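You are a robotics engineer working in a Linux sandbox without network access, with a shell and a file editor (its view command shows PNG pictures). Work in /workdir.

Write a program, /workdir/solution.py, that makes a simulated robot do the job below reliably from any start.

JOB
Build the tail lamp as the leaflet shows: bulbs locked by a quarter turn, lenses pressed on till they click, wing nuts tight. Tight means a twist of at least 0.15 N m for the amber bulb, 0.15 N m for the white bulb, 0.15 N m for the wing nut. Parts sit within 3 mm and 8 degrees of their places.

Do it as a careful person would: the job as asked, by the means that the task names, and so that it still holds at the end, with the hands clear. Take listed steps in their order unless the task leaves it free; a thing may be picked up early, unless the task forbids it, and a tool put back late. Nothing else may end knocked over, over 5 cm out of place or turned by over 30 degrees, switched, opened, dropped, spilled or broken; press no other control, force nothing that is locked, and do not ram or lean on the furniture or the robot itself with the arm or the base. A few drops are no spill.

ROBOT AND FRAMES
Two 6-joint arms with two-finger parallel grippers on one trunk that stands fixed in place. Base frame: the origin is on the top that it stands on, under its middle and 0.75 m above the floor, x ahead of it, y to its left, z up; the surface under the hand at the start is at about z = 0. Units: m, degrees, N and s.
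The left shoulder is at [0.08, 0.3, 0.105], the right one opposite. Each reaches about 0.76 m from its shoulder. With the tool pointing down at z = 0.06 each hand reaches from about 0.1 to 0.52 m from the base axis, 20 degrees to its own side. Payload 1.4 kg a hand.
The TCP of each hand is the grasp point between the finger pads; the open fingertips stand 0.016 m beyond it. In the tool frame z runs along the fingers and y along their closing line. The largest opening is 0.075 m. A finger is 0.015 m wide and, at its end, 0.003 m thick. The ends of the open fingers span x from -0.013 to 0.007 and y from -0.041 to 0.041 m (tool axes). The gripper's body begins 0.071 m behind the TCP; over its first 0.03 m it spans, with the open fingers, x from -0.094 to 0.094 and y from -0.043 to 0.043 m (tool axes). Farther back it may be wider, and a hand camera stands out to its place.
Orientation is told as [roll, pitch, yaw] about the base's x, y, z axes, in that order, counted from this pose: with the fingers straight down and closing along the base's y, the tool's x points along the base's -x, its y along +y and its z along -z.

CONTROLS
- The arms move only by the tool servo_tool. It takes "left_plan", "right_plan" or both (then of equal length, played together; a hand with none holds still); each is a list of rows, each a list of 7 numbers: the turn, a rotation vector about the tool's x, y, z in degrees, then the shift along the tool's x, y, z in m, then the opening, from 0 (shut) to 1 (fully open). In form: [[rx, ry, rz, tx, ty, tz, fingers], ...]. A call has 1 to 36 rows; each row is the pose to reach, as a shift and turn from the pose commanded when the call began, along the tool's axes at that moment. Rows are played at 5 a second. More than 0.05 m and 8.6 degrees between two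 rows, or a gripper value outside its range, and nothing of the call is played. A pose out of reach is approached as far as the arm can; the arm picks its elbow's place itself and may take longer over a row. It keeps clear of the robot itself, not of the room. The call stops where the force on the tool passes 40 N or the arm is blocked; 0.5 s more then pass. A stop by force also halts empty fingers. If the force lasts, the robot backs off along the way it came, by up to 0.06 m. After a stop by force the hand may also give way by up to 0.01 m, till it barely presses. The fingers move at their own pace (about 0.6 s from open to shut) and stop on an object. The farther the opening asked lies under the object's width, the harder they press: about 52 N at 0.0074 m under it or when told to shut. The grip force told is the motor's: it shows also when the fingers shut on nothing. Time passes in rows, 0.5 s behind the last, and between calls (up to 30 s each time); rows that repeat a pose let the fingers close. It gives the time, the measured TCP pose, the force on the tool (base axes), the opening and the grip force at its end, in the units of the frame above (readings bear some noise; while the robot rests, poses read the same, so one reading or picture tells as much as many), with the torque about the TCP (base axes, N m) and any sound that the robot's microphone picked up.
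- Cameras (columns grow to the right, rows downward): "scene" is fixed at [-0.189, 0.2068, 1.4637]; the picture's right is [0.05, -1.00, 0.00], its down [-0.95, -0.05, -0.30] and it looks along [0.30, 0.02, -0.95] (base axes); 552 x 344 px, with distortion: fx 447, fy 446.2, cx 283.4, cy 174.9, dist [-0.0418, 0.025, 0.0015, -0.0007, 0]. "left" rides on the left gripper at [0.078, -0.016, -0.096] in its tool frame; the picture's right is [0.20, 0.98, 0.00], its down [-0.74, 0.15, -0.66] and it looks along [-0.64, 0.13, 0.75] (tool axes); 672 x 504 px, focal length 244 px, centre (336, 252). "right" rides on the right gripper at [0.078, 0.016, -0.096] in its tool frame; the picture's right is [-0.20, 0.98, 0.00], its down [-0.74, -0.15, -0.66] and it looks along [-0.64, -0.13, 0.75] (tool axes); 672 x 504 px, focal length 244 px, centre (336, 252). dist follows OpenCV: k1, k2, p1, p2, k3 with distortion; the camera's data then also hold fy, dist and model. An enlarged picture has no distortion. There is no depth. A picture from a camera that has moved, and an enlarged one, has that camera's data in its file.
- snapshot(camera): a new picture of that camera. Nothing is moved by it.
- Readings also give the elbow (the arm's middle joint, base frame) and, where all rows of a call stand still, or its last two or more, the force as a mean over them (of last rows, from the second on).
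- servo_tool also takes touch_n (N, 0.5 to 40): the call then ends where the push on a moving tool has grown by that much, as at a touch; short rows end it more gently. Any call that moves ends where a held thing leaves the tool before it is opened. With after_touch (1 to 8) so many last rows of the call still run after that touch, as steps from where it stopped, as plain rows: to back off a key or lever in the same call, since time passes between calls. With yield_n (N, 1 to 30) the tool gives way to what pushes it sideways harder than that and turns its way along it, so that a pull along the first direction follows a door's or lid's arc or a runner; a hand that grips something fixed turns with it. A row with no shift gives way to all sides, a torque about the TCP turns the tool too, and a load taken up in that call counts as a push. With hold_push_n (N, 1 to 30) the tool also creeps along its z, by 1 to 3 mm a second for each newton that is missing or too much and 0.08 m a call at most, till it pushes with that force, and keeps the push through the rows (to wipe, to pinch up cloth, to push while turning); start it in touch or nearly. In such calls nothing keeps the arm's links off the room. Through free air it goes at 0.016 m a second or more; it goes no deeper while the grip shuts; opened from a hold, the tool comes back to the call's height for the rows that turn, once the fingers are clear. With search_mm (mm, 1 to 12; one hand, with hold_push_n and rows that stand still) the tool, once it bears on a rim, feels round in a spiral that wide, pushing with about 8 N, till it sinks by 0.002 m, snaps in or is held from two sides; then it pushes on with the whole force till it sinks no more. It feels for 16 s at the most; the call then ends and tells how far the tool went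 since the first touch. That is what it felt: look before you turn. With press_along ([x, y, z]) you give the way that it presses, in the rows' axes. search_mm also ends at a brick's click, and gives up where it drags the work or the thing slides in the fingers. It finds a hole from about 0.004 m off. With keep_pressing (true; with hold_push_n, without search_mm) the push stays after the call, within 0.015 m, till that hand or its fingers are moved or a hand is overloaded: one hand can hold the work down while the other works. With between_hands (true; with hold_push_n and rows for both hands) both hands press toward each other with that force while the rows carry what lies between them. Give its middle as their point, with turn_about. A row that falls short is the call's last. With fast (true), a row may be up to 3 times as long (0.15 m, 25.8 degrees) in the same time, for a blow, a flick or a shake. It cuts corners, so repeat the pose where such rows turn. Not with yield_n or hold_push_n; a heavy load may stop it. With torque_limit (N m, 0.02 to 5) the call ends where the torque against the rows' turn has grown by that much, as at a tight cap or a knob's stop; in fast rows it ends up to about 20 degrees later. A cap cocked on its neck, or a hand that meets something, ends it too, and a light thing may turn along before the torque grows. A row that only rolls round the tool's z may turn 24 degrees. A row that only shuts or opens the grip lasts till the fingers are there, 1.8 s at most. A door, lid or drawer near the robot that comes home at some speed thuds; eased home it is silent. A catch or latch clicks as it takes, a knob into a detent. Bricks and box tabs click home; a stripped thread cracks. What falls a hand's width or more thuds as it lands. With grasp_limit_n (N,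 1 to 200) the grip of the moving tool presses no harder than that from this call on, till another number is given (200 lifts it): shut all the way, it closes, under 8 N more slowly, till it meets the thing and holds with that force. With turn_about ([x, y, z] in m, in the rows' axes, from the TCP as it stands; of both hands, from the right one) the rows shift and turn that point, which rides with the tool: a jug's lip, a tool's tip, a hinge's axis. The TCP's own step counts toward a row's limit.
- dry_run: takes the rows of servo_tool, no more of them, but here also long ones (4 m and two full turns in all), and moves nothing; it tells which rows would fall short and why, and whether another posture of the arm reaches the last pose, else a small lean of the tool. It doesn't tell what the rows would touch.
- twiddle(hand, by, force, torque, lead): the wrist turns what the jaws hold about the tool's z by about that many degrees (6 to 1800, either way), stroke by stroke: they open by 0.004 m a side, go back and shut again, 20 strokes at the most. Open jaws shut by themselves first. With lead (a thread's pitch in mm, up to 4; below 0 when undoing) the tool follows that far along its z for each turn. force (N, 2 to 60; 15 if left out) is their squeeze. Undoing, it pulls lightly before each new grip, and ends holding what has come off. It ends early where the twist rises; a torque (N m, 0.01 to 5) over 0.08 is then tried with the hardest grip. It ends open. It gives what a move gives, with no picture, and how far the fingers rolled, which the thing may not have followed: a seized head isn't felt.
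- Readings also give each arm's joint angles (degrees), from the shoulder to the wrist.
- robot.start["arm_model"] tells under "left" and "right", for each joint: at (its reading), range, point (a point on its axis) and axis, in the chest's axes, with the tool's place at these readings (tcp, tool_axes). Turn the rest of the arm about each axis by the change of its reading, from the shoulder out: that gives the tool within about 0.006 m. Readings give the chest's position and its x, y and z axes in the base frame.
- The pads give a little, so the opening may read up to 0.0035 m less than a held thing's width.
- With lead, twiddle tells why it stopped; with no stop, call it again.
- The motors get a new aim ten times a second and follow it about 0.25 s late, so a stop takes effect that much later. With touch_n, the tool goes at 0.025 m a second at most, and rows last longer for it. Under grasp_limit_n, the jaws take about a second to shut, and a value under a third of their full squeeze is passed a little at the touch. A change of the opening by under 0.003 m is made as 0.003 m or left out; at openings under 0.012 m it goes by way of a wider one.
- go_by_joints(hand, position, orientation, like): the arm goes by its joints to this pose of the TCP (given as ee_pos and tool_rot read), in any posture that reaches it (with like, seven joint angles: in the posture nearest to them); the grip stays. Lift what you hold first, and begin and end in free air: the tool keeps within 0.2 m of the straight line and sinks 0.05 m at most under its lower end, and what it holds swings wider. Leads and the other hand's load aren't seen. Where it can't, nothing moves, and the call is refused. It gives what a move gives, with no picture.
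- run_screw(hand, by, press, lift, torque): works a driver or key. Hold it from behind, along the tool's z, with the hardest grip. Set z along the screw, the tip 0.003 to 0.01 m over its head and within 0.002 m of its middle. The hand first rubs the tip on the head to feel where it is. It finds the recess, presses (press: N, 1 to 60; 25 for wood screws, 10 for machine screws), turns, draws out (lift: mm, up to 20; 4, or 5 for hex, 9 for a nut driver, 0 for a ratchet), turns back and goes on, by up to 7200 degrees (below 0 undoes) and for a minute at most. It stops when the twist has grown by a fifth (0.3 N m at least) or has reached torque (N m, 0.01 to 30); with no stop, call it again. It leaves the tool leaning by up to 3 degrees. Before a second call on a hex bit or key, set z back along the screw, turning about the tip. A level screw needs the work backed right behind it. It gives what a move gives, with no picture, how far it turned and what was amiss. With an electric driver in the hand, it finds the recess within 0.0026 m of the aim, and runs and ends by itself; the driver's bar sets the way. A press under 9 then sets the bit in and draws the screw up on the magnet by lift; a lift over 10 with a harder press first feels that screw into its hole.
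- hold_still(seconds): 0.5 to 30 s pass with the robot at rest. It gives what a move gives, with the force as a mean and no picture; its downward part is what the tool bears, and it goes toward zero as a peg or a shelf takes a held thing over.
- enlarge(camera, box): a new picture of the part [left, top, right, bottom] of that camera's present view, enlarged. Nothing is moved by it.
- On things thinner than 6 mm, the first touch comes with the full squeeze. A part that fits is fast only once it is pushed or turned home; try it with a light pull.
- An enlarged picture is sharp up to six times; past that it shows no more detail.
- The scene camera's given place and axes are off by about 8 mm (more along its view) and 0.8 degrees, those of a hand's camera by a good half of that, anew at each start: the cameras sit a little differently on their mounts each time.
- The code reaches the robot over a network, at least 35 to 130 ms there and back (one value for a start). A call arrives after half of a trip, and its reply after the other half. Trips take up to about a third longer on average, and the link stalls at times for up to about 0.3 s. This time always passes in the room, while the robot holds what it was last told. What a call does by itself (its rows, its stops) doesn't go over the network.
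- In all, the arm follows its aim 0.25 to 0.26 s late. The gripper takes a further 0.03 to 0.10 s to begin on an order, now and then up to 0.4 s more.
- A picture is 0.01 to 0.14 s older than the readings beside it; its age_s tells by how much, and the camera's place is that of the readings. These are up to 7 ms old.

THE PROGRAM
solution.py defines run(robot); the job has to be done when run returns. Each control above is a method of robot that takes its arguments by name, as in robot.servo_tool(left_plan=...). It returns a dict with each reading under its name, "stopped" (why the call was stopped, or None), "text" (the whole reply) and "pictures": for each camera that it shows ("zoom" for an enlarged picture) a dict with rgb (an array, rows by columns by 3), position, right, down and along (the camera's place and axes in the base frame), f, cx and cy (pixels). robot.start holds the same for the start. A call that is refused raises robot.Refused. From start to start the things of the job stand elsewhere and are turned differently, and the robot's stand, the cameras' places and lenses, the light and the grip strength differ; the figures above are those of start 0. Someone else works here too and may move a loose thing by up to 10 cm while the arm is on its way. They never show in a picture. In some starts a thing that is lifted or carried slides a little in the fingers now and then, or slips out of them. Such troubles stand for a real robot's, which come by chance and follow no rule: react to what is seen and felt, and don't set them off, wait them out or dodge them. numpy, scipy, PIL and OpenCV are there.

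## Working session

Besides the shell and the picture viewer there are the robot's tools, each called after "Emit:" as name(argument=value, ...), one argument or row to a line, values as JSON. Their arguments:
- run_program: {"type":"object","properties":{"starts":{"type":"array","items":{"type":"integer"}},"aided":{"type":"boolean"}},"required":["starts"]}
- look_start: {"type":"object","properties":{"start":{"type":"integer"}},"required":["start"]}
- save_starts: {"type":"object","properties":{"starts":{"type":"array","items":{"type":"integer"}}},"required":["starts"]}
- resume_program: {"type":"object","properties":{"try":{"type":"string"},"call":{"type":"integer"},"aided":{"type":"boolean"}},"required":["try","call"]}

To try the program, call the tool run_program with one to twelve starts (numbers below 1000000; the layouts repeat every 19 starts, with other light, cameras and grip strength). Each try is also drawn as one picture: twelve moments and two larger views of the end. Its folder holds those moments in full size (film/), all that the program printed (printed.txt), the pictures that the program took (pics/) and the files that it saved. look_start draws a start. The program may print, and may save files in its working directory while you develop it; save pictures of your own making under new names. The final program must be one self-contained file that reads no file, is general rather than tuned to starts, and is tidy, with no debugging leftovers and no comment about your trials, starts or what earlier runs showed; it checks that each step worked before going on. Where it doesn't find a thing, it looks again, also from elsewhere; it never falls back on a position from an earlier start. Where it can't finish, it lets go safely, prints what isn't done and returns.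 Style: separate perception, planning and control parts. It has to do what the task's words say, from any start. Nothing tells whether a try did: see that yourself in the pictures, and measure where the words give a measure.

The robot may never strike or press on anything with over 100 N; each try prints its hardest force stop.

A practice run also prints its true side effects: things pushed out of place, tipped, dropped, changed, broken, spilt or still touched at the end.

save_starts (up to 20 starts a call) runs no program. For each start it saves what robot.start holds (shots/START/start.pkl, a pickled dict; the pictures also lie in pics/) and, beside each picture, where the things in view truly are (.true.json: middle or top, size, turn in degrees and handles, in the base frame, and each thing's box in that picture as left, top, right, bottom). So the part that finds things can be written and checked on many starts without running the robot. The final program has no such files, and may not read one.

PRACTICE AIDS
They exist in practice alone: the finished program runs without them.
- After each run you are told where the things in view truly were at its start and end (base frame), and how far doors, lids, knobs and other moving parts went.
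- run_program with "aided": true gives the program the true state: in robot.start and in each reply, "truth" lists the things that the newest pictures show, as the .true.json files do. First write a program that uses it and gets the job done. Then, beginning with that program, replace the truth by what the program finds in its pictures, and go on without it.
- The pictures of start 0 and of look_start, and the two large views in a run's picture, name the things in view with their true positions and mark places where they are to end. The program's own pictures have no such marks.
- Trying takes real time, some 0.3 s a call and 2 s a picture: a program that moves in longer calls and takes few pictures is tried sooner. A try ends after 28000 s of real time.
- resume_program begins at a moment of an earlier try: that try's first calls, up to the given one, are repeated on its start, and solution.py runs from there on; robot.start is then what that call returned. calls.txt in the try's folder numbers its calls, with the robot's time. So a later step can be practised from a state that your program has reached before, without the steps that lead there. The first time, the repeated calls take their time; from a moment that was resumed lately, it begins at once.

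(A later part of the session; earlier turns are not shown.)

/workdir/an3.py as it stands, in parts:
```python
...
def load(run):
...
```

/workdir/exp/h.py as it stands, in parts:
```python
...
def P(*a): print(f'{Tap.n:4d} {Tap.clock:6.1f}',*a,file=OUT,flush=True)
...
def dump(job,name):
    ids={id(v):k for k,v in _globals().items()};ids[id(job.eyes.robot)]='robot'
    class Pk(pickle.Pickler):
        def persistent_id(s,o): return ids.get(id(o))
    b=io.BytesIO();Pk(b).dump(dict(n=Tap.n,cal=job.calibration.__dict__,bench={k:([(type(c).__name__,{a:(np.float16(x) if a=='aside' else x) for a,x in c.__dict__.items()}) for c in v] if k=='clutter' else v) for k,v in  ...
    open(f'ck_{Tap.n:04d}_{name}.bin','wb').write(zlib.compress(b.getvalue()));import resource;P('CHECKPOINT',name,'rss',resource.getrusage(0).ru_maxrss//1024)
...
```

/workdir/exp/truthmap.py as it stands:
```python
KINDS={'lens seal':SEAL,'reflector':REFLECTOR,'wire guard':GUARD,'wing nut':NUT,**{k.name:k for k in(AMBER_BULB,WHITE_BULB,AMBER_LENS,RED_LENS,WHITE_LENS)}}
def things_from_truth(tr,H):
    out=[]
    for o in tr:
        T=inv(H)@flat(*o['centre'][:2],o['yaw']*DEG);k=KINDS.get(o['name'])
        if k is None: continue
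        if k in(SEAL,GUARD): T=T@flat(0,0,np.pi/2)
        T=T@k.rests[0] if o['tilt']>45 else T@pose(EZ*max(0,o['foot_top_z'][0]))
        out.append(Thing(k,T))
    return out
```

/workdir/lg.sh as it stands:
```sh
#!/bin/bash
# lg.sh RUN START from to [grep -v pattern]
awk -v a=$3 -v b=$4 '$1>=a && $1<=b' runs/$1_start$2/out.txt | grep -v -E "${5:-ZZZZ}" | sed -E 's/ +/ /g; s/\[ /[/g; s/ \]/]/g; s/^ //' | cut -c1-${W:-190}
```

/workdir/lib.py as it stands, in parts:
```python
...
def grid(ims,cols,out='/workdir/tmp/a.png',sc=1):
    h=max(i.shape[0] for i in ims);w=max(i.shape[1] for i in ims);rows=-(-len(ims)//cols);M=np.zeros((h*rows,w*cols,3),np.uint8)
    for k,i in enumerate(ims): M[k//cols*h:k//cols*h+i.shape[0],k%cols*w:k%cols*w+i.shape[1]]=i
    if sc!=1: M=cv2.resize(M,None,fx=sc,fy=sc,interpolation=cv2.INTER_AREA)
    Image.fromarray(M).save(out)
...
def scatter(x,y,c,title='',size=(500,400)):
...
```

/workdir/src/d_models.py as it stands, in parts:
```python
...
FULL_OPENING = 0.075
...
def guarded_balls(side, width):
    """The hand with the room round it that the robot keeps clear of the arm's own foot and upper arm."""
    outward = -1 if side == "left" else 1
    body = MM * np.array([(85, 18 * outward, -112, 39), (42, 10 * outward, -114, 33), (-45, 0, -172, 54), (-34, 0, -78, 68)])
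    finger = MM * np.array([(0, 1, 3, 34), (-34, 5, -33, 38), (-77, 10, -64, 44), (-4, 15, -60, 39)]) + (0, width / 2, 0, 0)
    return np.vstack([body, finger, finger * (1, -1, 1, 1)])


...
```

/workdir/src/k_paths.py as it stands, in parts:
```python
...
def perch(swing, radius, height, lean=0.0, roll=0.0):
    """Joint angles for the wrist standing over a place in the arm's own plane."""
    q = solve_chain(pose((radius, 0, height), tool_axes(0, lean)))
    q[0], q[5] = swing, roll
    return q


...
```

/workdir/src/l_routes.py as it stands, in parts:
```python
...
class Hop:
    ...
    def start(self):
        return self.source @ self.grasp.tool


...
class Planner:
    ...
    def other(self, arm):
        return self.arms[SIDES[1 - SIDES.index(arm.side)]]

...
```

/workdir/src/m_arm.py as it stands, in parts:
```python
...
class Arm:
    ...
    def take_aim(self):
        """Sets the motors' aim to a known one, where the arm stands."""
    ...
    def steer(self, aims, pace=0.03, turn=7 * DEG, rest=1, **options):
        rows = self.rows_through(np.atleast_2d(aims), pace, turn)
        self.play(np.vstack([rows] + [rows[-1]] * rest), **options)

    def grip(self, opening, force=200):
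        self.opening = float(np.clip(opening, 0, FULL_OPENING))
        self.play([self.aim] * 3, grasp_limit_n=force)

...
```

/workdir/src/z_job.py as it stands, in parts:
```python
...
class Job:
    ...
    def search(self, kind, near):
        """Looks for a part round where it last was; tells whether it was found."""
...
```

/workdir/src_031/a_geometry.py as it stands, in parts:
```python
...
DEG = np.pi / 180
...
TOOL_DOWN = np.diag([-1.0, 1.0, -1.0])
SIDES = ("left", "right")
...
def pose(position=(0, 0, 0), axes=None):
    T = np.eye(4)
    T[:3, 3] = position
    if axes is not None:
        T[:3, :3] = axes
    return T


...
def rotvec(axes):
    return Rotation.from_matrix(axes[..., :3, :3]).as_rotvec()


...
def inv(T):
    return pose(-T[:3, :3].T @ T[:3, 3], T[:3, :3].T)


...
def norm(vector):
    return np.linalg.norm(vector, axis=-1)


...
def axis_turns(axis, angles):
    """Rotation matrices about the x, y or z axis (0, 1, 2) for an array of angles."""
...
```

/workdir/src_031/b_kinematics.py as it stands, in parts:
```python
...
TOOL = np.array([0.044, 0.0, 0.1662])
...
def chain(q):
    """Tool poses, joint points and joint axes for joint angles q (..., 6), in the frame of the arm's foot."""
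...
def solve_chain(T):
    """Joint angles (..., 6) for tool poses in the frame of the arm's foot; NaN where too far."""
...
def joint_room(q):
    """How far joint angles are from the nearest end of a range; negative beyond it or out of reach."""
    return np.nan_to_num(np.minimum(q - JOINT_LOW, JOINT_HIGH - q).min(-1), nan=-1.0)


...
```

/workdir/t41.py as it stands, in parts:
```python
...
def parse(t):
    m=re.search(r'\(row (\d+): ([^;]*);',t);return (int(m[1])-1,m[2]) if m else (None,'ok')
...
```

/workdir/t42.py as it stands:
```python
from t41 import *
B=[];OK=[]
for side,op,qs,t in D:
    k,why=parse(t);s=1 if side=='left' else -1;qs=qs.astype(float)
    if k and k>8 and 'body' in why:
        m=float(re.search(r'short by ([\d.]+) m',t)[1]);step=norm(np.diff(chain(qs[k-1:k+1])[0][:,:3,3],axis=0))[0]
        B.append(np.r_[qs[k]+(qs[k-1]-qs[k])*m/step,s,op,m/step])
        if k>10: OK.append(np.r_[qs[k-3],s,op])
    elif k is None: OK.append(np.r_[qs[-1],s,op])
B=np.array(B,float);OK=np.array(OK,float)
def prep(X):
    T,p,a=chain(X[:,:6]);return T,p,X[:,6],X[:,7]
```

View /workdir/tmp/a.png

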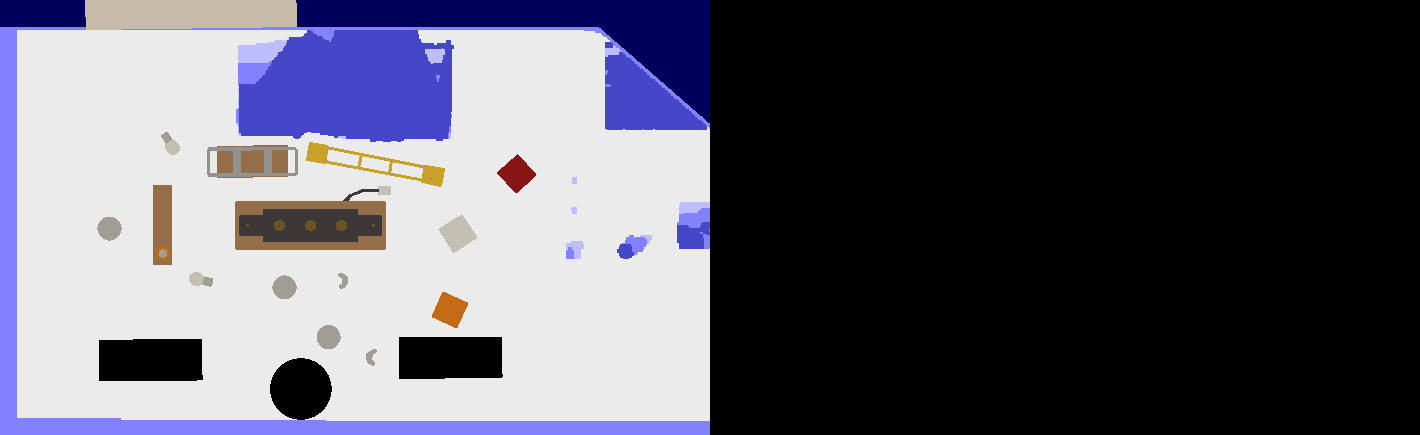

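```bash
cd /workdir && W=170 ./lg.sh 036 58 0 81 'ST |settle' | head -40
```

```text
60 69.9 find_housing . -> True
60 69.9 look_for leaflet . . -> leaflet[491 240 132]
60 69.9 look_for guard . . -> guard[122 -130 32]
60 69.9 look_for bulb holder . . -> bulb holder[1 296 8]
60 69.9 look_for seal rest . . -> seal rest[128 115 6]
60 69.9 look_for seal . . -> seal[127 116 14]
60 69.9 look_for amber lens . . -> amber lens[-169 -279 25]
60 69.9 look_for red lens . . -> red lens[104 -412 25]
60 69.9 look_for white lens . . -> white lens[-16 -294 25]
60 69.9 look_for reflector . . -> reflector[-223 -37 7]
60 69.9 look_for reflector . . -> reflector[-123 52 7]
60 69.9 look_for reflector . . -> reflector[-6 402 7]
60 69.9 look_for amber bulb . . -> amber bulb[-56 295 27]
60 69.9 look_for white bulb . . -> white bulb[-109 219 11]
60 69.9 look_for white bulb . . -> white bulb[164 280 11]
60 69.9 look_for wing nut . . -> wing nut[-263 -121 7]
60 69.9 look_for wing nut . . -> wing nut[-111 -66 7]
81 136.2 CHECKPOINT seat0 rss 352
81 136.2 >> fill seal y0.0
81 136.2 !! next_move no way was found to bring the seal to its place
81 136.2 >> recover seal y0.0
```

```bash
cd /workdir && python3 sm.py 036 66 50 | cut -c1-1500; grep -n "CHECKPOINT" runs/036_start66/out.txt | tail -2; W=230 ./lg.sh 036 66 455 520 'ST |settle .* -> |fit housing' | head -60
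```

```text
50(L12) [6@341] 365search amber lens . 366:search:no free way was found [7@436] 436search_everywhere a 526<<REFUSED servo_tool row 2 steps farther than a row can; nothing moved 526:settle:row 2 steps farther than a row can; nothing moved 543:come_down:the fingers did not get down beside the amber lens 558:come_down:the fingers did not get down beside the amber lens [10@730] 803peck 846peck [11@892] 1168:close_on:the fingers closed to 3 mm on the wing nut [12@1192] 1271:close_on:the fingers closed to 2 mm on the wing nut 1284search wing nut . 1292:examine:the wing nut was not seen clearly 1293search_everywhere w 1374:search_everywhere:no wing nut was found 1375search_everywhere w 1455:search_everywhere:no wing nut was found 1456search_everywhere w 1536:search_everywhere:no wing nut was found 1537search_everywhere w 1617:search_everywhere:no wing nut was found 1618search_everywhere w 1698:search_everywhere:no wing nut was found 1699search_everywhere w 1779:search_everywhere:no wing nut was found 1780search_everywhere w 1860:search_everywhere:no wing nut was found 1861search_everywhere w 1941:search_everywhere:no wing nut was found STOPPED no wing nut was found END 1945 3019.3s rss410 real2597
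66(L9) [5@319] 358:settle:the arm is far from where it should be 376search amber lens . 376:search:no free way was found [7@521] 521search_everywhere a 583<<servo_tool right hand out of reach, approached as far as the arm can: row 2 (row 2: the arm would meet the  583:come_down:the arm could not follow 591<<servo_tool right hand out of reach, approached as far as the arm can: row 5 (row 5: the arm would meet the  591:come_down:the arm could not follow 603<<servo_tool right hand out of reach, approached as far as the arm can: row 2 (row 2: the arm would meet the  603:come_down:the arm could not follow 615<<servo_tool right hand out of reach, approached as far as the arm can: row 3 (row 3: the arm would meet the  615:come_down:the arm could not follow 622<<servo_tool right hand out of reach, approached as far as the arm can: row 1 (row 1: the arm would meet the  622:come_down:the arm could not follow 629search white lens . 639<<servo_tool right hand out of reach, approached as far as the arm can: row 2 (row 2: the arm would meet the  639:come_down:the arm could not follow 653<<servo_tool right hand out of reach, approached as far as the arm can: row 2 (row 2: the arm would meet the  653:come_down:the arm could not follow 665<<servo_tool right hand out of reach, approached as far as the arm can: row 3 (row 3: the arm would meet the  665:come_down:the arm could not follow 674<<servo_tool right hand out of reach, approached as far as the arm can: row 2 (row 2: the arm would meet t
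428: 439  659.1 CHECKPOINT seat6 rss 380
510: 521  781.5 CHECKPOINT seat7 rss 380
457 690.4 fit white_bulb 145 0.85 [-0.79 1.57 -0.62 0.29 0.67 0.03]
457 690.4 fit white_bulb 146 0.88 [1.24 3.5 -0.88 0.16 0.83 0.25]
459 694.2 sink left 0.005 . -> 0.003324
462 698.6 put_down left [-20.9 78. 24.9 -142.1 -332.5 7.3] -> None
462 698.6 next_move -> HOP white bulb[-121 -320 11] left g7 final=True cost 1.5 to [0. 0. -15. 0. -62. 38.] q [-44. 35. 98. 58. -35. -72.]
462 698.6 >> examine HOP white bulb[-121 -320 11] left g7 final=True cost 1.5 to [0. 0. -15. 0. -62. 38.] q [-44. 35. 98. 58. -35. -72.]
464 703.0 fit red_lens 51 1.0 [0. 0. -0.09 0.14 1.22 0.]
464 703.0 fit white_lens 84 0.7 [0. 0. 0.03 0.3 -0.06 0.]
464 703.0 fit white_bulb 31 0.94 [0. 0. 0.98 -0.28 0.33 0.]
464 703.0 fit wing_nut 27 0.81 [0. 0. 0.17 0.03 0.36 0.]
464 703.0 review . . -> ()
465 703.0 fit white_bulb 147 0.8 [-0.07 0.08 -0.38 1.16 -0.01 -0.65]
465 703.0 next_move -> HOP white bulb[-120 -319 11] left g7 final=True cost 1.5 to [0. 0. -15. 0. -62. 38.] q [-44. 35. 99. 58. -35. -72.]
465 703.0 >> perform HOP white bulb[-120 -319 11] left g7 final=True cost 1.5 to [0. 0. -15. 0. -62. 38.] q [-44. 35. 99. 58. -35. -72.] white bulb y-0.062
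468 708.6 fit white_bulb 150 0.69 [-0.02 0.01 0.28 -1.79 0.52 -0.41]
471 713.1 come_down left white bulb[-121 -319 11] [38.2 -139.7 12.4 -108.2 -312.4 20.3] 0.042 -> None
472 715.3 close_on left white bulb[-121 -319 11] . 25 -> None
476 721.9 fit white_bulb 201 0.7 [0.14 0.24 0.14 -0.1 0.21 -1.23]
476 721.9 fit white_bulb 199 0.8 [0.92 6.59 0.13 -0.36 0.25 -1.21]
480 725.7 fit white_bulb 199 0.69 [0.1 0.08 0.17 0.1 0.18 -1.14]
480 725.7 fit white_bulb 194 0.82 [0.56 3.91 0.19 0.79 0.1 -1.22]
485 729.5 fit white_bulb 199 0.67 [0.11 0.19 0.2 0.08 0.2 -1.13]
485 729.5 fit white_bulb 192 0.81 [0.53 3.74 0.15 0.89 0.1 -1.25]
490 733.3 fit white_bulb 199 0.66 [0.14 0.08 0.17 0.08 0.2 -1.14]
490 733.3 fit white_bulb 192 0.79 [0.59 3.53 0.19 0.85 0.09 -1.23]
490 733.3 line_up left white bulb y-0.062 [0. 0. -15. 0. -62. 46.] -> None
491 735.8 sink left 0.007 . -> 0.006977
492 737.2 push left 3 . 0.4 -> None
492 737.2 goes_in left white bulb y-0.062 -> True
496 742.8 >> fasten white bulb[0 -62 59] white bulb y-0.062
502 752.4 close_on left white bulb[0 -62 59] . 30 -> None
503 756.6 << servo_tool stopped in row 17 (left hand): the torque grew by the amount asked; the commanded pose is now the measured one
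506 760.5 stroke white bulb[0 -62 58] white bulb y-0.062 2.356 -> (left False)
512 770.7 close_on left white bulb[0 -62 58] . 30 -> None
513 771.9 << servo_tool stopped in row 4 (left hand): the torque grew by the amount asked; the commanded pose is now the measured one
516 777.2 resists left white bulb[0 -62 58] -> True
519 781.5 stroke white bulb[0 -62 58] white bulb y-0.062 2.356 -> (left True)
```

```bash
cd /workdir && W=330 ./lg.sh 036 66 345 378 'fit housing' | head -40; echo; W=330 ./lg.sh 036 66 570 592 'fit housing' | head -24; python3 ck.py 036 66:7 50:6 >/dev/null
```

```text
346 498.6 fit white_bulb 147 0.8 [0.02 0.02 -0.01 -0.3 -0.24 0.32]
348 501.9 settle [-39.6 -147.4 -9.9 -173.8 -285.5 20.7] -> True
348 501.9 come_down right white bulb[-184 -279 11] [-39.6 -147.4 -9.9 -173.5 -285.3 20.7] 0.042 -> None
348 501.9 ST come_down r tcp [-173.5 -285.5 21.4] w 42.1 slack [0.6 0. 0.2 -0.4 -0.3 0.3] F [-0.7 -0.4 0.9] T [0.03 0.05 0.]
349 504.1 close_on right white bulb[-184 -279 11] . 25 -> None
349 504.1 ST close_on r tcp [-173.6 -285.3 21.3] w 24.2 slack [0.6 0. 0.2 -0.3 -0.3 0.2] F [1. 0.2 1.9] T [0. 0.02 0.]
354 512.6 fit white_bulb 193 0.6 [0.17 0.45 0.05 0.22 -0.89 -0.72]
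354 512.6 fit white_bulb 191 0.61 [-6.65 3.32 -0.15 -0.22 -2.19 -0.4]
358 516.7 fit white_bulb 185 0.56 [0.18 0.69 0.06 0.3 -0.86 -0.7]
358 516.7 fit white_bulb 183 0.73 [-4.97 2.38 -0.13 0.51 -0.3 -0.23]
358 516.7 !! settle the arm is far from where it should be
358 516.7 !! line_up the arm is far from where it should be
358 516.7 !! perform the arm is far from where it should be
358 516.7 >> recover white bulb y0.0
364 525.4 back_off right -> None
364 525.4 ST back_off r tcp [-12. -26. 119.4] w 24.2 slack [0.1 -2. 0.5 -0.6 0.1 -0.] F [5.5 11.9 2.4] T [-0.05 0.06 -0.07] load [-3.3 6. 74.9 -10.6 -21.4 82.2]
367 531.6 fit white_bulb 115 0.86 [-0.03 -0. -0.08 0.05 0.04 0.34]
367 531.6 fit white_bulb 114 0.86 [0.16 0.32 -0.14 -0.04 0.18 0.89]
369 535.4 sink right 0.005 . -> -0.0003072
369 535.4 ST sink r tcp [-173.4 -283.8 23.5] w 24.2 slack [1.2 1.3 0.8 -0.8 -0.2 1.1] F [0.6 -1.6 4.8] T [-0.02 0.03 0.01] load [21.3 79.5 -25.4 -203.7 -266.9 9.8]
372 539.8 put_down right [20.9 78. -24.9 -202.3 -269.1 7.3] -> None
372 539.8 ST put_down r tcp [-170.1 -283.1 63.8] w 42.1 slack [0.4 -1.5 -1.1 0.6 -0. 0.] F [-1.4 0.6 -3.2] T [0.03 0. -0.05]
372 539.8 next_move -> HOP white bulb[-184 -279 11] left g11 final=True cost 1.9 to [0. 0. -30. 0. 0. 38.] q [-63. 37. 87. 73. -12. -32.]
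372 539.8 >> examine HOP white bulb[-184 -279 11] left g11 final=True cost 1.9 to [0. 0. -30. 0. 0. 38.] q [-63. 37. 87. 73. -12. -32.]
375 550.7 fit amber_lens 0 0.0 [0. 0. -2.29 -0.86 1.39 0.]
375 550.7 fit white_lens 104 0.86 [0. 0. 0.15 0.57 -0.39 0.]
375 550.7 fit white_bulb 31 0.97 [0. 0. -1.17 0.9 -0.19 0.]
375 550.7 fit wing_nut 26 0.81 [0. 0. 0.35 0.19 -0.05 0.]
375 550.7 review . . -> (amber lens[-263 -124 25])
376 550.7 fit white_bulb 148 0.8 [0.01 0.03 1.09 0.11 0.25 -0.29]
376 550.7 >> search amber lens .
376 550.7 !! search no free way was found
376 550.7 !! examine no free way was found
376 550.7 >> recover white bulb y0.0
377 557.7 back_off left -> None
377 557.7 ST back_off l tcp [-165.3 -291.2 90.] w 42.1 slack [0. -0. 0.1 0. -0. 0.] F [0.2 -0.8 -0.4] T [0.01 0. 0.04]
377 557.7 next_move -> HOP white bulb[-183 -279 11] right g9 final=True cost 4.1 to [0. 0. 75. 0. 0. 38.] q [51. 19. 118. 49. 28. 79.]
377 557.7 >> examine HOP white bulb[-183 -279 11] right g9 final=True cost 4.1 to [0. 0. 75. 0. 0. 38.] q [51. 19. 118. 49. 28. 79.]

576 849.2 look_for amber lens . . -> amber lens[-262 -123 25]
576 849.2 next_move -> HOP amber lens[-262 -123 25] right g2 final=False cost 7.2 to [0. 0. 0. -183. -380. 0.] q [79. 45. 66. 71. 16. 86.]
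576 849.2 >> examine HOP amber lens[-262 -123 25] right g2 final=False cost 7.2 to [0. 0. 0. -183. -380. 0.] q [79. 45. 66. 71. 16. 86.]
580 863.4 fit white_lens 39 1.0 [0. 0. -0.45 1.31 -0.07 0.]
580 863.4 fit wing_nut 28 0.86 [0. 0. 1.67 -0.71 -1.2 0.]
580 863.4 fit wing_nut 21 0.76 [0. 0. 7.85 0.48 -0.79 0.]
580 863.4 fit amber_lens 120 0.93 [0. 0. -0.1 -1.93 -0.06 0.]
580 863.4 review . . -> ()
581 863.4 fit amber_lens 336 0.9 [-0.27 -0.41 0.29 0.54 0.79 1.33]
581 863.4 next_move -> HOP amber lens[-263 -122 25] right g2 final=False cost 7.2 to [0. 0. 0. -183. -380. 0.] q [79. 45. 65. 72. 16. 86.]
581 863.4 >> perform HOP amber lens[-263 -122 25] right g2 final=False cost 7.2 to [0. 0. 0. -183. -380. 0.] q [79. 45. 65. 72. 16. 86.] amber lens y0.062
583 866.7 << servo_tool right hand out of reach, approached as far as the arm can: row 2 (row 2: the arm would meet the robot's body; short by 0.013 m and 3.0 degrees)
583 866.7 !! come_down the arm could not follow
583 866.7 !! perform the arm could not follow
583 866.7 >> recover amber lens y0.062
586 870.0 back_off right -> None
586 870.0 ST back_off r tcp [-276.4 -128.4 88.6] w 74.9 slack [-0.1 1.8 -1.7 1.2 0. -0.] F [-2.1 -10.7 -3.6] T [0.05 -0.01 0.01]
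586 870.0 next_move -> HOP amber lens[-263 -122 25] right g0 final=False cost 8.6 to [0. 0. 90. -183. -380. 0.] q [85. 44. 63. 73. 1. 92.]
586 870.0 >> examine HOP amber lens[-263 -122 25] right g0 final=False cost 8.6 to [0. 0. 90. -183. -380. 0.] q [85. 44. 63. 73. 1. 92.]
588 872.3 fit white_lens 42 0.95 [0. 0. 0.45 1.51 0.23 0.]
588 872.3 fit wing_nut 30 0.93 [0. 0. -0.27 1.84 0.89 0.]
588 872.3 fit wing_nut 22 0.73 [0. 0. 1.21 0.96 -0.06 0.]
588 872.3 fit amber_lens 175 0.93 [0. 0. -0.34 0.75 0.04 0.]
588 872.3 review . . -> ()
```

View /workdir/tmp/a.png

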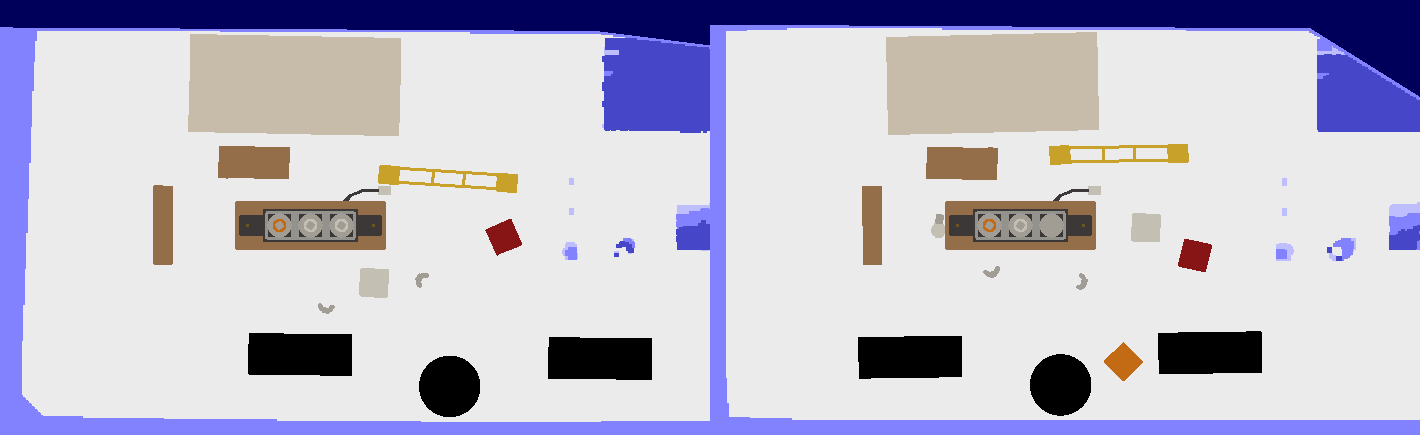

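```bash
cd /workdir && cat t46.py | cut -c1-240; grep -l dry exp/*.py; cat $(grep -l dry_run exp/*.py | tail -1) | cut -c1-260; sed -n 1,120p src/f_calibration.py | grep -n -A8 "def fixed_blocks\|def foot"
```

```text
from t42 import *
from scipy.optimize import least_squares
def box(c,mid,half):
    b=np.abs(c-mid)-half;return norm(np.maximum(b,0))+np.minimum(b.max(-1),0)
# x,y,z,r,mode
S0=[(.083,-.017,-.111,.039,1),(.043,-.01,-.12,.032,1),(-.044,0,-.155,.05,0),(-.045,0,-.075,.064,0),(0,0,.003,.032,3),(-.035,.004,-.033,.037,3),(-.077,.007,-.066,.044,3),(-.006,.011,-.062,.041,3)]
mode=np.array([s[4] for s in S0]);n=len(S0);S0=np.array(S0)[:,:4]
O0=np.array([.017,.087,.047,.034,.015])
def prep2(X):
    T,p,a=chain(X[:,:6]);return T,p,X[:,6],X[:,7]
def dists(x,P):
    T,p,s,op=P;S=x[:4*n].reshape(n,4);o=x[4*n:];L=[];R=[]
    for k in range(n):
        for sg in((1,-1) if mode[k]>1 else (1,)):
            y=S[k,1]*(s if mode[k]==1 else (mode[k]>1)+0*s)+(op/2 if mode[k]==3 else 0);L.append(np.stack([S[k,0]+0*s,y*sg,S[k,2]+0*s],1));R.append(S[k,3])
    L=np.stack(L,1);c=L@T[:,:3,:3].transpose(0,2,1)+T[:,None,:3,3]
    up=(p[:,2]-p[:,1])[:,None];al=np.clip(((c-p[:,1:2])*up).sum(-1)/.264**2,0,1)
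    return np.stack([box(c,0,o[0:3]),norm(c-p[:,1:2]*(.55,.55,1))-o[3],norm(c-p[:,1:2]-al[...,None]*up)-o[4]],-1)-np.array(R)[None,:,None]
if __name__=='__main__':
    PB,PO=prep2(B),prep2(OK[::2]);x=np.r_[S0.ravel(),O0];x0=x.copy();print(len(B),len(OK))
    print(np.percentile(dists(x,PB).min((1,2)),[0,1,5,25,50,75,95,99,100])*1e3)
    for tau in(.002,.0003):
        def f(x):
            sm=lambda d:(lambda m:m-tau*np.log(np.exp(-(d-m[:,None,None])/tau).sum((1,2))))(d.min((1,2)))
            return np.r_[sm(dists(x,PB))/.003,np.minimum(sm(dists(x,PO)),0)/.003,(x-x0)/.01]
        x=least_squares(f,x,loss='soft_l1',max_nfev=15).x;d=dists(x,PB);r=d.min((1,2))
        print(tau,np.percentile(r,[0,1,5,25,50,75,95,99,100])*1e3)
    print(np.round(x[:4*n].reshape(n,4)*1e3),x[4*n:]*1e3);k=d.reshape(len(d),-1).argmin(1);print(np.bincount(k,minlength=d[0].size).reshape(d[0].shape).T)
    for j in np.argsort(-r)[:12]: print(np.round(B[j,:6]/DEG),B[j,6:],round(r[j]*1e3,1),divmod(k[j],3),np.round(chain(B[j,:6])[0][:3,3]*1e3))
exp/d1.py
exp/d2.py
exp/e1.py
def run(robot):
    a=A(robot)
    t=time.time()
    r=a.move('left',[.36,.30,.12],rpy(0,0,0))
    print(time.time()-t,r.keys(),r['text'],r['pictures'].keys())
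    t=time.time()
    r=a.pic('left');print(time.time()-t,r.keys(),r['text'])
    t=time.time()
    r=a.pic('left',[168,0,504,252]);print(time.time()-t,r.keys(),r['text'],r['pictures']['zoom']['rgb'].shape)
    a.move('left',[.30,.30,.10],rpy(0,0,0))
    a.pic('left')
    a.move('left',[.335,.30,.06],rpy(0,0,0))
    a.pic('left')
    a.pic('left',[260,130,412,244])
    a.move('left',[.335,.41,.06],rpy(0,0,0))
    a.pic('left',[236,110,436,260])
    a.move('left',[.351,.49,.06],rpy(0,0,0))
    a.pic('left',[236,110,436,260])
    a.move('left',[.311,.694,.06],rpy(0,0,30))
    a.pic('left',[236,90,436,240])
    a.move('left',[.311,.5,.12],rpy(0,0,0))
    a.move('left',[.231,.211,.12],rpy(0,0,0))
    a.move('left',[.231,.211,.05],rpy(0,0,0))
    a.pic('left',[236,90,436,240])
    a.move('left',[.231,.211,.12],rpy(0,0,0))
    a.move('left',[.278,.065,.1],rpy(0,0,-40))
    a.pic('left',[186,60,486,285])
    a.move('left',[.40,.15,.11],rpy(0,0,-20))
    a.pic('left')
    a.move('left',[.42,.39,.08],rpy(0,0,0),op=0)
    a.pic('left')
    a.pic('left',[236,170,436,320])
    print(robot.dry_run(left_plan=[[0,0,0,-.2,0,0,0]])['text'])
    a.save()
55:    def foot(self, side):
56-        return self.base @ pose(self.feet[side], rot(np.r_[self.of(side, self.TILT), 0]))
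57-
58:    def fixed_blocks(self):
59-        """The robot's trunk and the feet of its arms."""
60-        return ([piece.placed(self.base) for piece in ROBOT_BLOCKS]
61-                + [piece.placed(self.foot(side)) for side in SIDES for piece in FOOT_BLOCKS])
62-
63-    def mount(self, side):
64-        return nudged(MOUNT[side], self.of(side, self.CAMERA))
65-
66-    def joint_error(self, side, q):
```

```bash
cd /workdir && cat src/b_kinematics.py; sed -n 1,40p t42.py | cut -c1-240; cat mk.py
```

```text
# ======================================================================================
# The arms' kinematics
# ======================================================================================

SHOULDER = np.array([0.02, 0.0, 0.105])
UPPER_ARM = np.array([0.0, 0.0, 0.264])
FOREARM = np.array([0.245, 0.0, 0.06])
WRIST = np.array([0.0, 0.0, -0.074])
TOOL = np.array([0.044, 0.0, 0.1662])
JOINT_LOW = np.array([-148, -88, 2, -88, -88, -118]) * DEG
JOINT_HIGH = np.array([148, 118, 175, 88, 88, 118]) * DEG
JOINT_SIGN = {"left": np.array([-1, 1, 1, 1, 1, -1]), "right": np.array([1, 1, 1, 1, -1, 1])}
JOINT_ZERO = np.array([0, 0, 0, 0, 90, 0])
MOUNT = {
    "left": pose((0.0781, -0.0164, -0.096), rot(EZ * -11.7 * DEG) @ rot(EY * -41.05 * DEG) @ rot(EZ * 90 * DEG)),
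    "right": pose((0.0781, 0.016, -0.0955), rot(EZ * 11.7 * DEG) @ rot(EY * -41.05 * DEG) @ rot(EZ * 90 * DEG)),
}


def chain(q):
    """Tool poses, joint points and joint axes for joint angles q (..., 6), in the frame of the arm's foot."""
    q = np.asarray(q, float)
    swing = axis_turns(2, q[..., 0])
    upper = swing @ axis_turns(1, q[..., 1])
    fore = upper @ axis_turns(1, q[..., 2] - np.pi / 2)
    hand = fore @ axis_turns(1, q[..., 3] - np.pi / 2)
    tool = hand @ axis_turns(0, q[..., 4]) @ TOOL_DOWN @ axis_turns(2, q[..., 5])
    shoulder = swing @ SHOULDER
    elbow = shoulder + upper @ UPPER_ARM
    bend = elbow + fore @ FOREARM
    wrist = bend + hand @ WRIST
    T = np.zeros(q.shape[:-1] + (4, 4))
    T[..., :3, :3], T[..., :3, 3], T[..., 3, 3] = tool, wrist + tool @ TOOL, 1
    across = swing[..., 1]
    points = np.stack([0 * shoulder, shoulder, elbow, bend, wrist, wrist], -2)
    axes = np.stack([swing[..., 2], across, across, across, hand[..., 0], tool[..., 2]], -2)
    return T, points, axes


def solve_chain(T):
    """Joint angles (..., 6) for tool poses in the frame of the arm's foot; NaN where too far."""
    wrist = T[..., :3, 3] - T[..., :3, :3] @ TOOL
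    swing = np.arctan2(wrist[..., 1], wrist[..., 0])
    M = axis_turns(2, -swing) @ T[..., :3, :3] @ TOOL_DOWN
    pitch = np.arctan2(M[..., 0, 2], M[..., 2, 2])
    lean = -np.arcsin(np.clip(M[..., 1, 2], -1, 1))
    roll = -np.arctan2(M[..., 1, 0], M[..., 1, 1])
    r = norm(wrist[..., :2]) - SHOULDER[0] - WRIST[2] * np.sin(pitch)
    z = wrist[..., 2] - SHOULDER[2] - WRIST[2] * np.cos(pitch)
    a, b = UPPER_ARM[2], norm(FOREARM)
    cosine = (r * r + z * z - a * a - b * b) / (2 * a * b)
    fold = np.arccos(np.where(np.abs(cosine) < 1, cosine, np.nan))
    shoulder = np.arctan2(r, z) - np.arctan2(b * np.sin(fold), a + b * np.cos(fold))
    elbow = fold + np.arctan2(FOREARM[2], FOREARM[0])
    return np.stack([swing, shoulder, elbow, pitch + np.pi - shoulder - elbow, lean, roll], -1)


def joint_room(q):
    """How far joint angles are from the nearest end of a range; negative beyond it or out of reach."""
    return np.nan_to_num(np.minimum(q - JOINT_LOW, JOINT_HIGH - q).min(-1), nan=-1.0)


def jacobian(q, point=None):
    """Turn and shift (6 x 6) of a point riding with the tool per radian of each joint, in the foot's frame."""
    T, points, axes = chain(q)
    at = T[:3, 3] if point is None else apply(T, point)
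    return np.vstack([axes.T, np.cross(axes, at - points).T])
from t41 import *
B=[];OK=[]
for side,op,qs,t in D:
    k,why=parse(t);s=1 if side=='left' else -1;qs=qs.astype(float)
    if k and k>8 and 'body' in why:
        m=float(re.search(r'short by ([\d.]+) m',t)[1]);step=norm(np.diff(chain(qs[k-1:k+1])[0][:,:3,3],axis=0))[0]
        B.append(np.r_[qs[k]+(qs[k-1]-qs[k])*m/step,s,op,m/step])
        if k>10: OK.append(np.r_[qs[k-3],s,op])
    elif k is None: OK.append(np.r_[qs[-1],s,op])
B=np.array(B,float);OK=np.array(OK,float)
def prep(X):
    T,p,a=chain(X[:,:6]);return T,p,X[:,6],X[:,7]
"""python3 mk.py [exp/x.py] [RUN_startS ckname]: builds the logged program, optionally with a checkpoint."""
import sys,glob,base64,build
ck=None;a=sys.argv[1:];ex=[x for x in a if x.endswith('.py')];a=[x for x in a if x not in ex]
if a:
    f=sorted(glob.glob(glob.glob(f'runs/{a[0]}*')[0]+f'/ck_*{a[1]}.bin'))[-1];print(f);ck=base64.b64encode(open(f,'rb').read()).decode()
s=build.build('exp/h.py',*ex)+f'\nCK={ck!r}\n'
compile(s,'solution.py','exec');open('solution.py','w').write(s)
```

```bash
cd /workdir && cat exp/d2.py | cut -c1-280; cat t41.py | cut -c1-240; ls runs/033_*/dry.pkl; cat sv.py | cut -c1-240 | head -20
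```

```text
def experiment(job):
    R=job.eyes.robot.r;rng=np.random.default_rng(int(abs(R.start['left_ee_pos'][0])*1e6+abs(R.start['right_ee_pos'][1])*1e4));out=[]
    for side in SIDES:
        arm=job.arms[side];other=job.planner.other(arm);ow=1 if side=='left' else -1
        arm.take_aim();other.take_aim()
        other.steer([perch(-ow*70*DEG,.17,.16)]);arm.steer([perch(0,.3,.12)])
        for op in (0.075,0.03):
          arm.grip(op);n=0
          while n<450:
            q1=rng.uniform(-135,135)*DEG;pitch=rng.uniform(-55,55)*DEG;q5=rng.uniform(-50,50)*DEG;q6=rng.uniform(-115,115)*DEG;h=rng.uniform(.012,.09) if rng.random()<.7 else rng.uniform(.09,.24)
            if np.cos(pitch)*np.cos(q5)<.5: continue
            Rm=axis_turns(1,pitch)@axis_turns(0,q5)@TOOL_DOWN@axis_turns(2,q6);dz=(Rm@TOOL)[2]
            qs=solve_chain(np.array([pose(np.array([r,0,h-dz])+Rm@TOOL,Rm) for r in np.arange(.33,.01,-.006)]));qs[:,0]=q1
            ok=joint_room(qs)>1*DEG
            if ok.sum()<8: continue
            a=ok.argmax();b=a+(np.r_[ok[a:],False].argmin());qs=qs[a:b]
            if len(qs)>30: qs=qs[np.round(np.linspace(0,len(qs)-1,30)).astype(int)]
            qs=np.vstack([np.linspace(arm.aim,qs[0],8)[1:-1],qs]);steps=inv(chain(arm.aim)[0])@chain(qs)[0]
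            try: r=R.dry_run(**{side+'_plan':np.c_[rotvec(steps)/DEG,steps[:,:3,3],np.full(len(qs),op/FULL_OPENING)].tolist()})
            except R.Refused as e: P('ref',str(e)[:100]);n+=1;continue
            out.append((side,op,qs.astype(np.float32),r['text']));n+=1
    pickle.dump(out,open('dry.pkl','wb'));job.withdraw=lambda:None
from lib import *
import re,collections
D=sum((pickle.load(open(f,'rb')) for f in glob.glob('runs/033_start*/dry.pkl')),[])
def parse(t):
    m=re.search(r'\(row (\d+): ([^;]*);',t);return (int(m[1])-1,m[2]) if m else (None,'ok')
if __name__=='__main__':
    print(len(D),collections.Counter((parse(t)[1],(parse(t)[0] or 99)<7) for *_,t in D))
    rows=[]
    for side,op,qs,t in D:
        k,why=parse(t)
        if k and k>7 and 'body' in why:
            T,p,a=chain(qs[k].astype(float));rows.append((*np.degrees(qs[k]),norm(p[4][:2])*1e3,p[4][2]*1e3,T[2,3]*1e3,op*1e3,side=='left'))
    rows=np.array(rows);print(np.round(rows[:25]).astype(int))
runs/033_start39/dry.pkl
runs/033_start41/dry.pkl
runs/033_start42/dry.pkl
from lib import *
exec(open('/workdir/exp/truthmap.py').read())
FEET={"left": np.array((0.06, 0.3, 0)), "right": np.array((0.06, -0.3, 0))}
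def survey(s):
    d=pickle.load(open(sorted(glob.glob(f'/workdir/runs/*_start{s}/survey.pkl'))[-1],'rb'))
    for v in d['views']: v['rgb']=cv2.imdecode(v['jpg'],1)
    th={}
    for o in d['truth']+[o for v in d['views'] for o in v['truth']]: th[(o['name'],tuple(o['centre']))]=o
    d['truth']=list(th.values());return d
def mkview(cal,v):
    m=cal.mount(v['side']);return View(v,cal.camera(v['side'],v['reading'],v['aim'])[0],[(inv(m)@T,so) for T,so in gripper_scene(v['width'])])
def calibrated(s,verbose=False):
    d=survey(s);cal=Calibration(FEET);H=truth_housing(d['truth']);cal.start_from(inv(H));cal.fingertips=d['tips'];cal.solve()
    def seen(v):
        w=mkview(cal,v);return len(Outline(w,np.eye(4),HOUSING,[],5).points)
    for v in sorted(d['views'],key=seen,reverse=True):
        if seen(v)<60: continue
        w=mkview(cal,v);f=fit_outline([w],np.eye(4),HOUSING,[],1.3*cal.doubt(v['side'],v['reading'],v['aim']),w.pose[:3,3])
        if verbose: print(v['side'],f.count,round(f.score,2),f.step*K6)
        if f.score>.45 and f.count*f.score>50: cal.add_sighting(v['side'],v['reading'],v['aim'],inv(f.pose)@w.pose,f.information)
```

```bash
cd /workdir && cat > exp/d3.py <<'EOF'
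def experiment(job):
    R=job.eyes.robot.r;rng=np.random.default_rng(int(abs(R.start['left_ee_pos'][0])*1e6+abs(R.start['right_ee_pos'][1])*1e4));out=[]
    for side in SIDES:
        arm=job.arms[side];other=job.planner.other(arm);ow=1 if side=='left' else -1
        arm.take_aim();other.take_aim()
        other.steer([perch(-ow*80*DEG,.22,.16)]);arm.steer([perch(0,.3,.12)])
        for op in (0.075,0.03):
          arm.grip(op);n=0
          while n<350:
            pitch=rng.uniform(-55,55)*DEG;q5=rng.uniform(-45,45)*DEG;q6=rng.uniform(-115,115)*DEG;h=rng.uniform(.012,.09) if rng.random()<.6 else rng.uniform(.09,.24)
            if np.cos(pitch)*np.cos(q5)<.5: continue
            Rm=axis_turns(1,pitch)@axis_turns(0,q5)@TOOL_DOWN@axis_turns(2,q6);dz=(Rm@TOOL)[2]
            q=solve_chain(pose(np.array([rng.uniform(.14,.48),0,h-dz])+Rm@TOOL,Rm))
            if not joint_room(q)>1*DEG: continue
            qs=np.tile(q,(30,1));qs[:,0]=-ow*np.linspace(52,110,30)*DEG
            qs=np.vstack([np.linspace(arm.aim,qs[0],8)[1:-1],qs]);steps=inv(chain(arm.aim)[0])@chain(qs)[0]
            try: r=R.dry_run(**{side+'_plan':np.c_[rotvec(steps)/DEG,steps[:,:3,3],np.full(len(qs),op/FULL_OPENING)].tolist()})
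            except R.Refused as e: P('ref',str(e)[:100]);n+=1;continue
            out.append((side,op,qs.astype(np.float32),r['text']));n+=1
    pickle.dump((out,job.calibration.feet),open('dry.pkl','wb'));job.withdraw=lambda:None
EOF
python3 mk.py exp/d3.py
```

```text
(no output)
```

Emit:
run_program(
  starts=[39,42],
)

```text
start 39: the program ran to its end; ended at 92 s after 1410 calls; force stops 0; side effects: none; picture: runs/037_start39/film.png
truly, at the start (base frame, m): lens seal middle [0.455, 0.095, 0.014], turned -90.0 degrees; reflector middle [0.107, -0.056, 0.007], turned -63.0 degrees; reflector middle [0.322, 0.381, 0.007], turned -118.0 degrees; reflector middle [0.207, 0.032, 0.007], turned 110.0 degrees; wire guard middle [0.421, -0.21, 0.032], turned -101.0 degrees; white bulb middle [0.221, 0.199, 0.011], turned -161.0 degrees; white bulb middle [0.494, 0.259, 0.011], turned 89.0 degrees; amber lens middle [0.162, -0.299, 0.026], turned 66.0 degrees; red lens middle [0.433, -0.43, 0.026], turned 43.0 degrees; white lens middle [0.314, -0.313, 0.026], turned 123.0 degrees; wing nut middle [0.219, -0.086, 0.007], turned -176.0 degrees; wing nut middle [0.067, -0.141, 0.007], turned -7.0 degrees; slider block middle [0.42, -0.545, 0.009], turned -90.0 degrees; slider block middle [0.36, -0.545, 0.009], turned -90.0 degrees; tail lamp leaflet middle [0.599, -0.089, 0.133], turned -90.0 degrees; boot band middle [0.4, -0.645, 0.005], turned -90.0 degrees
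truly, at the end (base frame, m): lens seal middle [0.455, 0.095, 0.014], turned -90.0 degrees; reflector middle [0.107, -0.056, 0.007], turned -63.0 degrees; reflector middle [0.322, 0.381, 0.007], turned -118.0 degrees; reflector middle [0.207, 0.032, 0.007], turned 110.0 degrees; wire guard middle [0.421, -0.21, 0.032], turned -101.0 degrees; white bulb middle [0.221, 0.199, 0.011], turned -161.0 degrees; white bulb middle [0.494, 0.259, 0.011], turned 89.0 degrees; amber lens middle [0.162, -0.299, 0.026], turned 66.0 degrees; red lens middle [0.433, -0.43, 0.026], turned 43.0 degrees; white lens middle [0.314, -0.313, 0.026], turned 123.0 degrees; wing nut middle [0.219, -0.086, 0.007], turned -176.0 degrees; wing nut middle [0.067, -0.141, 0.007], turned -7.0 degrees; slider block middle [0.36, -0.545, 0.009], turned -90.0 degrees; cross pin middle [0.281, -0.545, 0.015], turned -90.0 degrees; slider block middle [0.42, -0.545, 0.009], turned -90.0 degrees; tail lamp leaflet middle [0.599, -0.089, 0.133], turned -90.0 degrees

start 42: the program ran to its end; ended at 70 s after 1410 calls; force stops 0; side effects: none; picture: runs/037_start42/film.png
truly, at the start (base frame, m): lens seal middle [0.455, 0.195, 0.014], turned -90.0 degrees; reflector middle [0.376, 0.28, 0.007], turned 146.0 degrees; reflector middle [0.111, 0.023, 0.007], turned 127.0 degrees; reflector middle [0.169, 0.102, 0.007], turned 70.0 degrees; wire guard middle [0.445, -0.063, 0.032], turned -96.0 degrees; amber bulb middle [0.193, 0.227, 0.011], turned 152.0 degrees; white bulb middle [0.33, 0.375, 0.027], turned -90.0 degrees; white bulb middle [0.441, 0.396, 0.011], turned 93.0 degrees; amber lens middle [0.231, -0.156, 0.026], turned 92.0 degrees; red lens middle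 [0.44, -0.288, 0.026], turned -5.0 degrees; white lens middle [0.342, -0.177, 0.026], turned -115.0 degrees; wing nut middle [0.226, -0.054, 0.007], turned -28.0 degrees; wing nut middle [0.153, -0.153, 0.007], turned -46.0 degrees; slider block middle [0.42, -0.445, 0.009], turned -90.0 degrees; slider block middle [0.36, -0.445, 0.009], turned -90.0 degrees; cross pin middle [0.281, -0.445, 0.015], turned -90.0 degrees
truly, at the end (base frame, m): lens seal middle [0.455, 0.195, 0.014], turned -90.0 degrees; reflector middle [0.376, 0.28, 0.007], turned 146.0 degrees; reflector middle [0.111, 0.023, 0.007], turned 127.0 degrees; reflector middle [0.169, 0.102, 0.007], turned 70.0 degrees; wire guard middle [0.445, -0.063, 0.032], turned -96.0 degrees; amber bulb middle [0.193, 0.227, 0.011], turned 152.0 degrees; white bulb middle [0.33, 0.375, 0.027], turned -90.0 degrees; white bulb middle [0.441, 0.396, 0.011], turned 93.0 degrees; red lens middle [0.44, -0.288, 0.026], turned -5.0 degrees; white lens middle [0.342, -0.177, 0.026], turned -115.0 degrees; wing nut middle [0.226, -0.054, 0.007], turned -28.0 degrees; wing nut middle [0.153, -0.153, 0.007], turned -46.0 degrees; slider block middle [0.36, -0.445, 0.009], turned -90.0 degrees; cross pin middle [0.281, -0.445, 0.015], turned -90.0 degrees; slider block middle [0.42, -0.445, 0.009], turned -90.0 degrees; boot band middle [0.4, -0.545, 0.005], turned -90.0 degrees
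```

```bash
cd /workdir && cat > t50.py <<'EOF'
from t41 import *
D2=[]
for f in glob.glob('runs/037_start*/dry.pkl'):
    o,feet=pickle.load(open(f,'rb'));print(feet);D2+=[(*x,feet[x[0]]) for x in o]
print(collections.Counter((parse(t)[1],(parse(t)[0] or 99)<8) for _,_,_,t,_ in D2))
B=[];OK=[]
for side,op,qs,t,ft in D2:
    k,why=parse(t);s=1 if side=='left' else -1;qs=qs.astype(float)
    if k and k>7 and 'body' in why:
        m=float(re.search(r'short by ([\d.]+) m',t)[1]);step=norm(np.diff(chain(qs[k-1:k+1])[0][:,:3,3],axis=0))[0]
        B.append(np.r_[qs[k]+(qs[k-1]-qs[k])*min(1,m/step),s,op,ft])
    elif k is None: OK.append(np.r_[qs[25],s,op,ft])
B=np.array(B);OK=np.array(OK)
def balls(X):
    T,p,a=chain(X[:,:6]);out=[]
    g=np.array([guarded_balls('left' if s>0 else 'right',op) for s,op in X[:,6:8]])
    c=g[...,:3]@T[:,:3,:3].transpose(0,2,1)+T[:,None,:3,3]+X[:,None,8:11]
    return c,g[...,3],p+X[:,None,8:11],a
if __name__=='__main__':
    print(len(B),len(OK))
    c,r,p,a=balls(B)
    d=norm(c[...,:2])-r;k=d.argmin(1);z=c[np.arange(len(c)),k,2];ang=np.arctan2(c[np.arange(len(c)),k,1],c[np.arange(len(c)),k,0])
    grid([scatter(z*1e3,d.min(1)*1e3,k,'z vs d'),scatter(ang/DEG,d.min(1)*1e3,z,'angle vs d'),scatter(norm(p[:,4,:2]-B[:,8:10])*1e3,d.min(1)*1e3,z,'wrist radius vs d')],3)
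EOF
python3 t50.py
```

```text
{'left': array([0.06, 0.3 , 0.  ]), 'right': array([ 0.06, -0.3 ,  0.  ])}
{'left': array([0.06, 0.3 , 0.  ]), 'right': array([ 0.06, -0.3 ,  0.  ])}
Counter({("the arm would meet the robot's body", False): 2076, ('ok', False): 213, ("the arm would meet the robot's body", True): 192, ('joint 6 at its end (1 is at the shoulder)', False): 135, ('joint 4 at its end (1 is at the shoulder)', False): 91, ('the arm would meet the other arm', False): 64, ("the arm can't take that pose from this posture", False): 23, ('joint 4, 6 at its end (1 is at the shoulder)', False): 3, ("the arm can't take that pose from this posture", True): 2, ('joint 4 at its end (1 is at the shoulder)', True): 1})
2076 213
```

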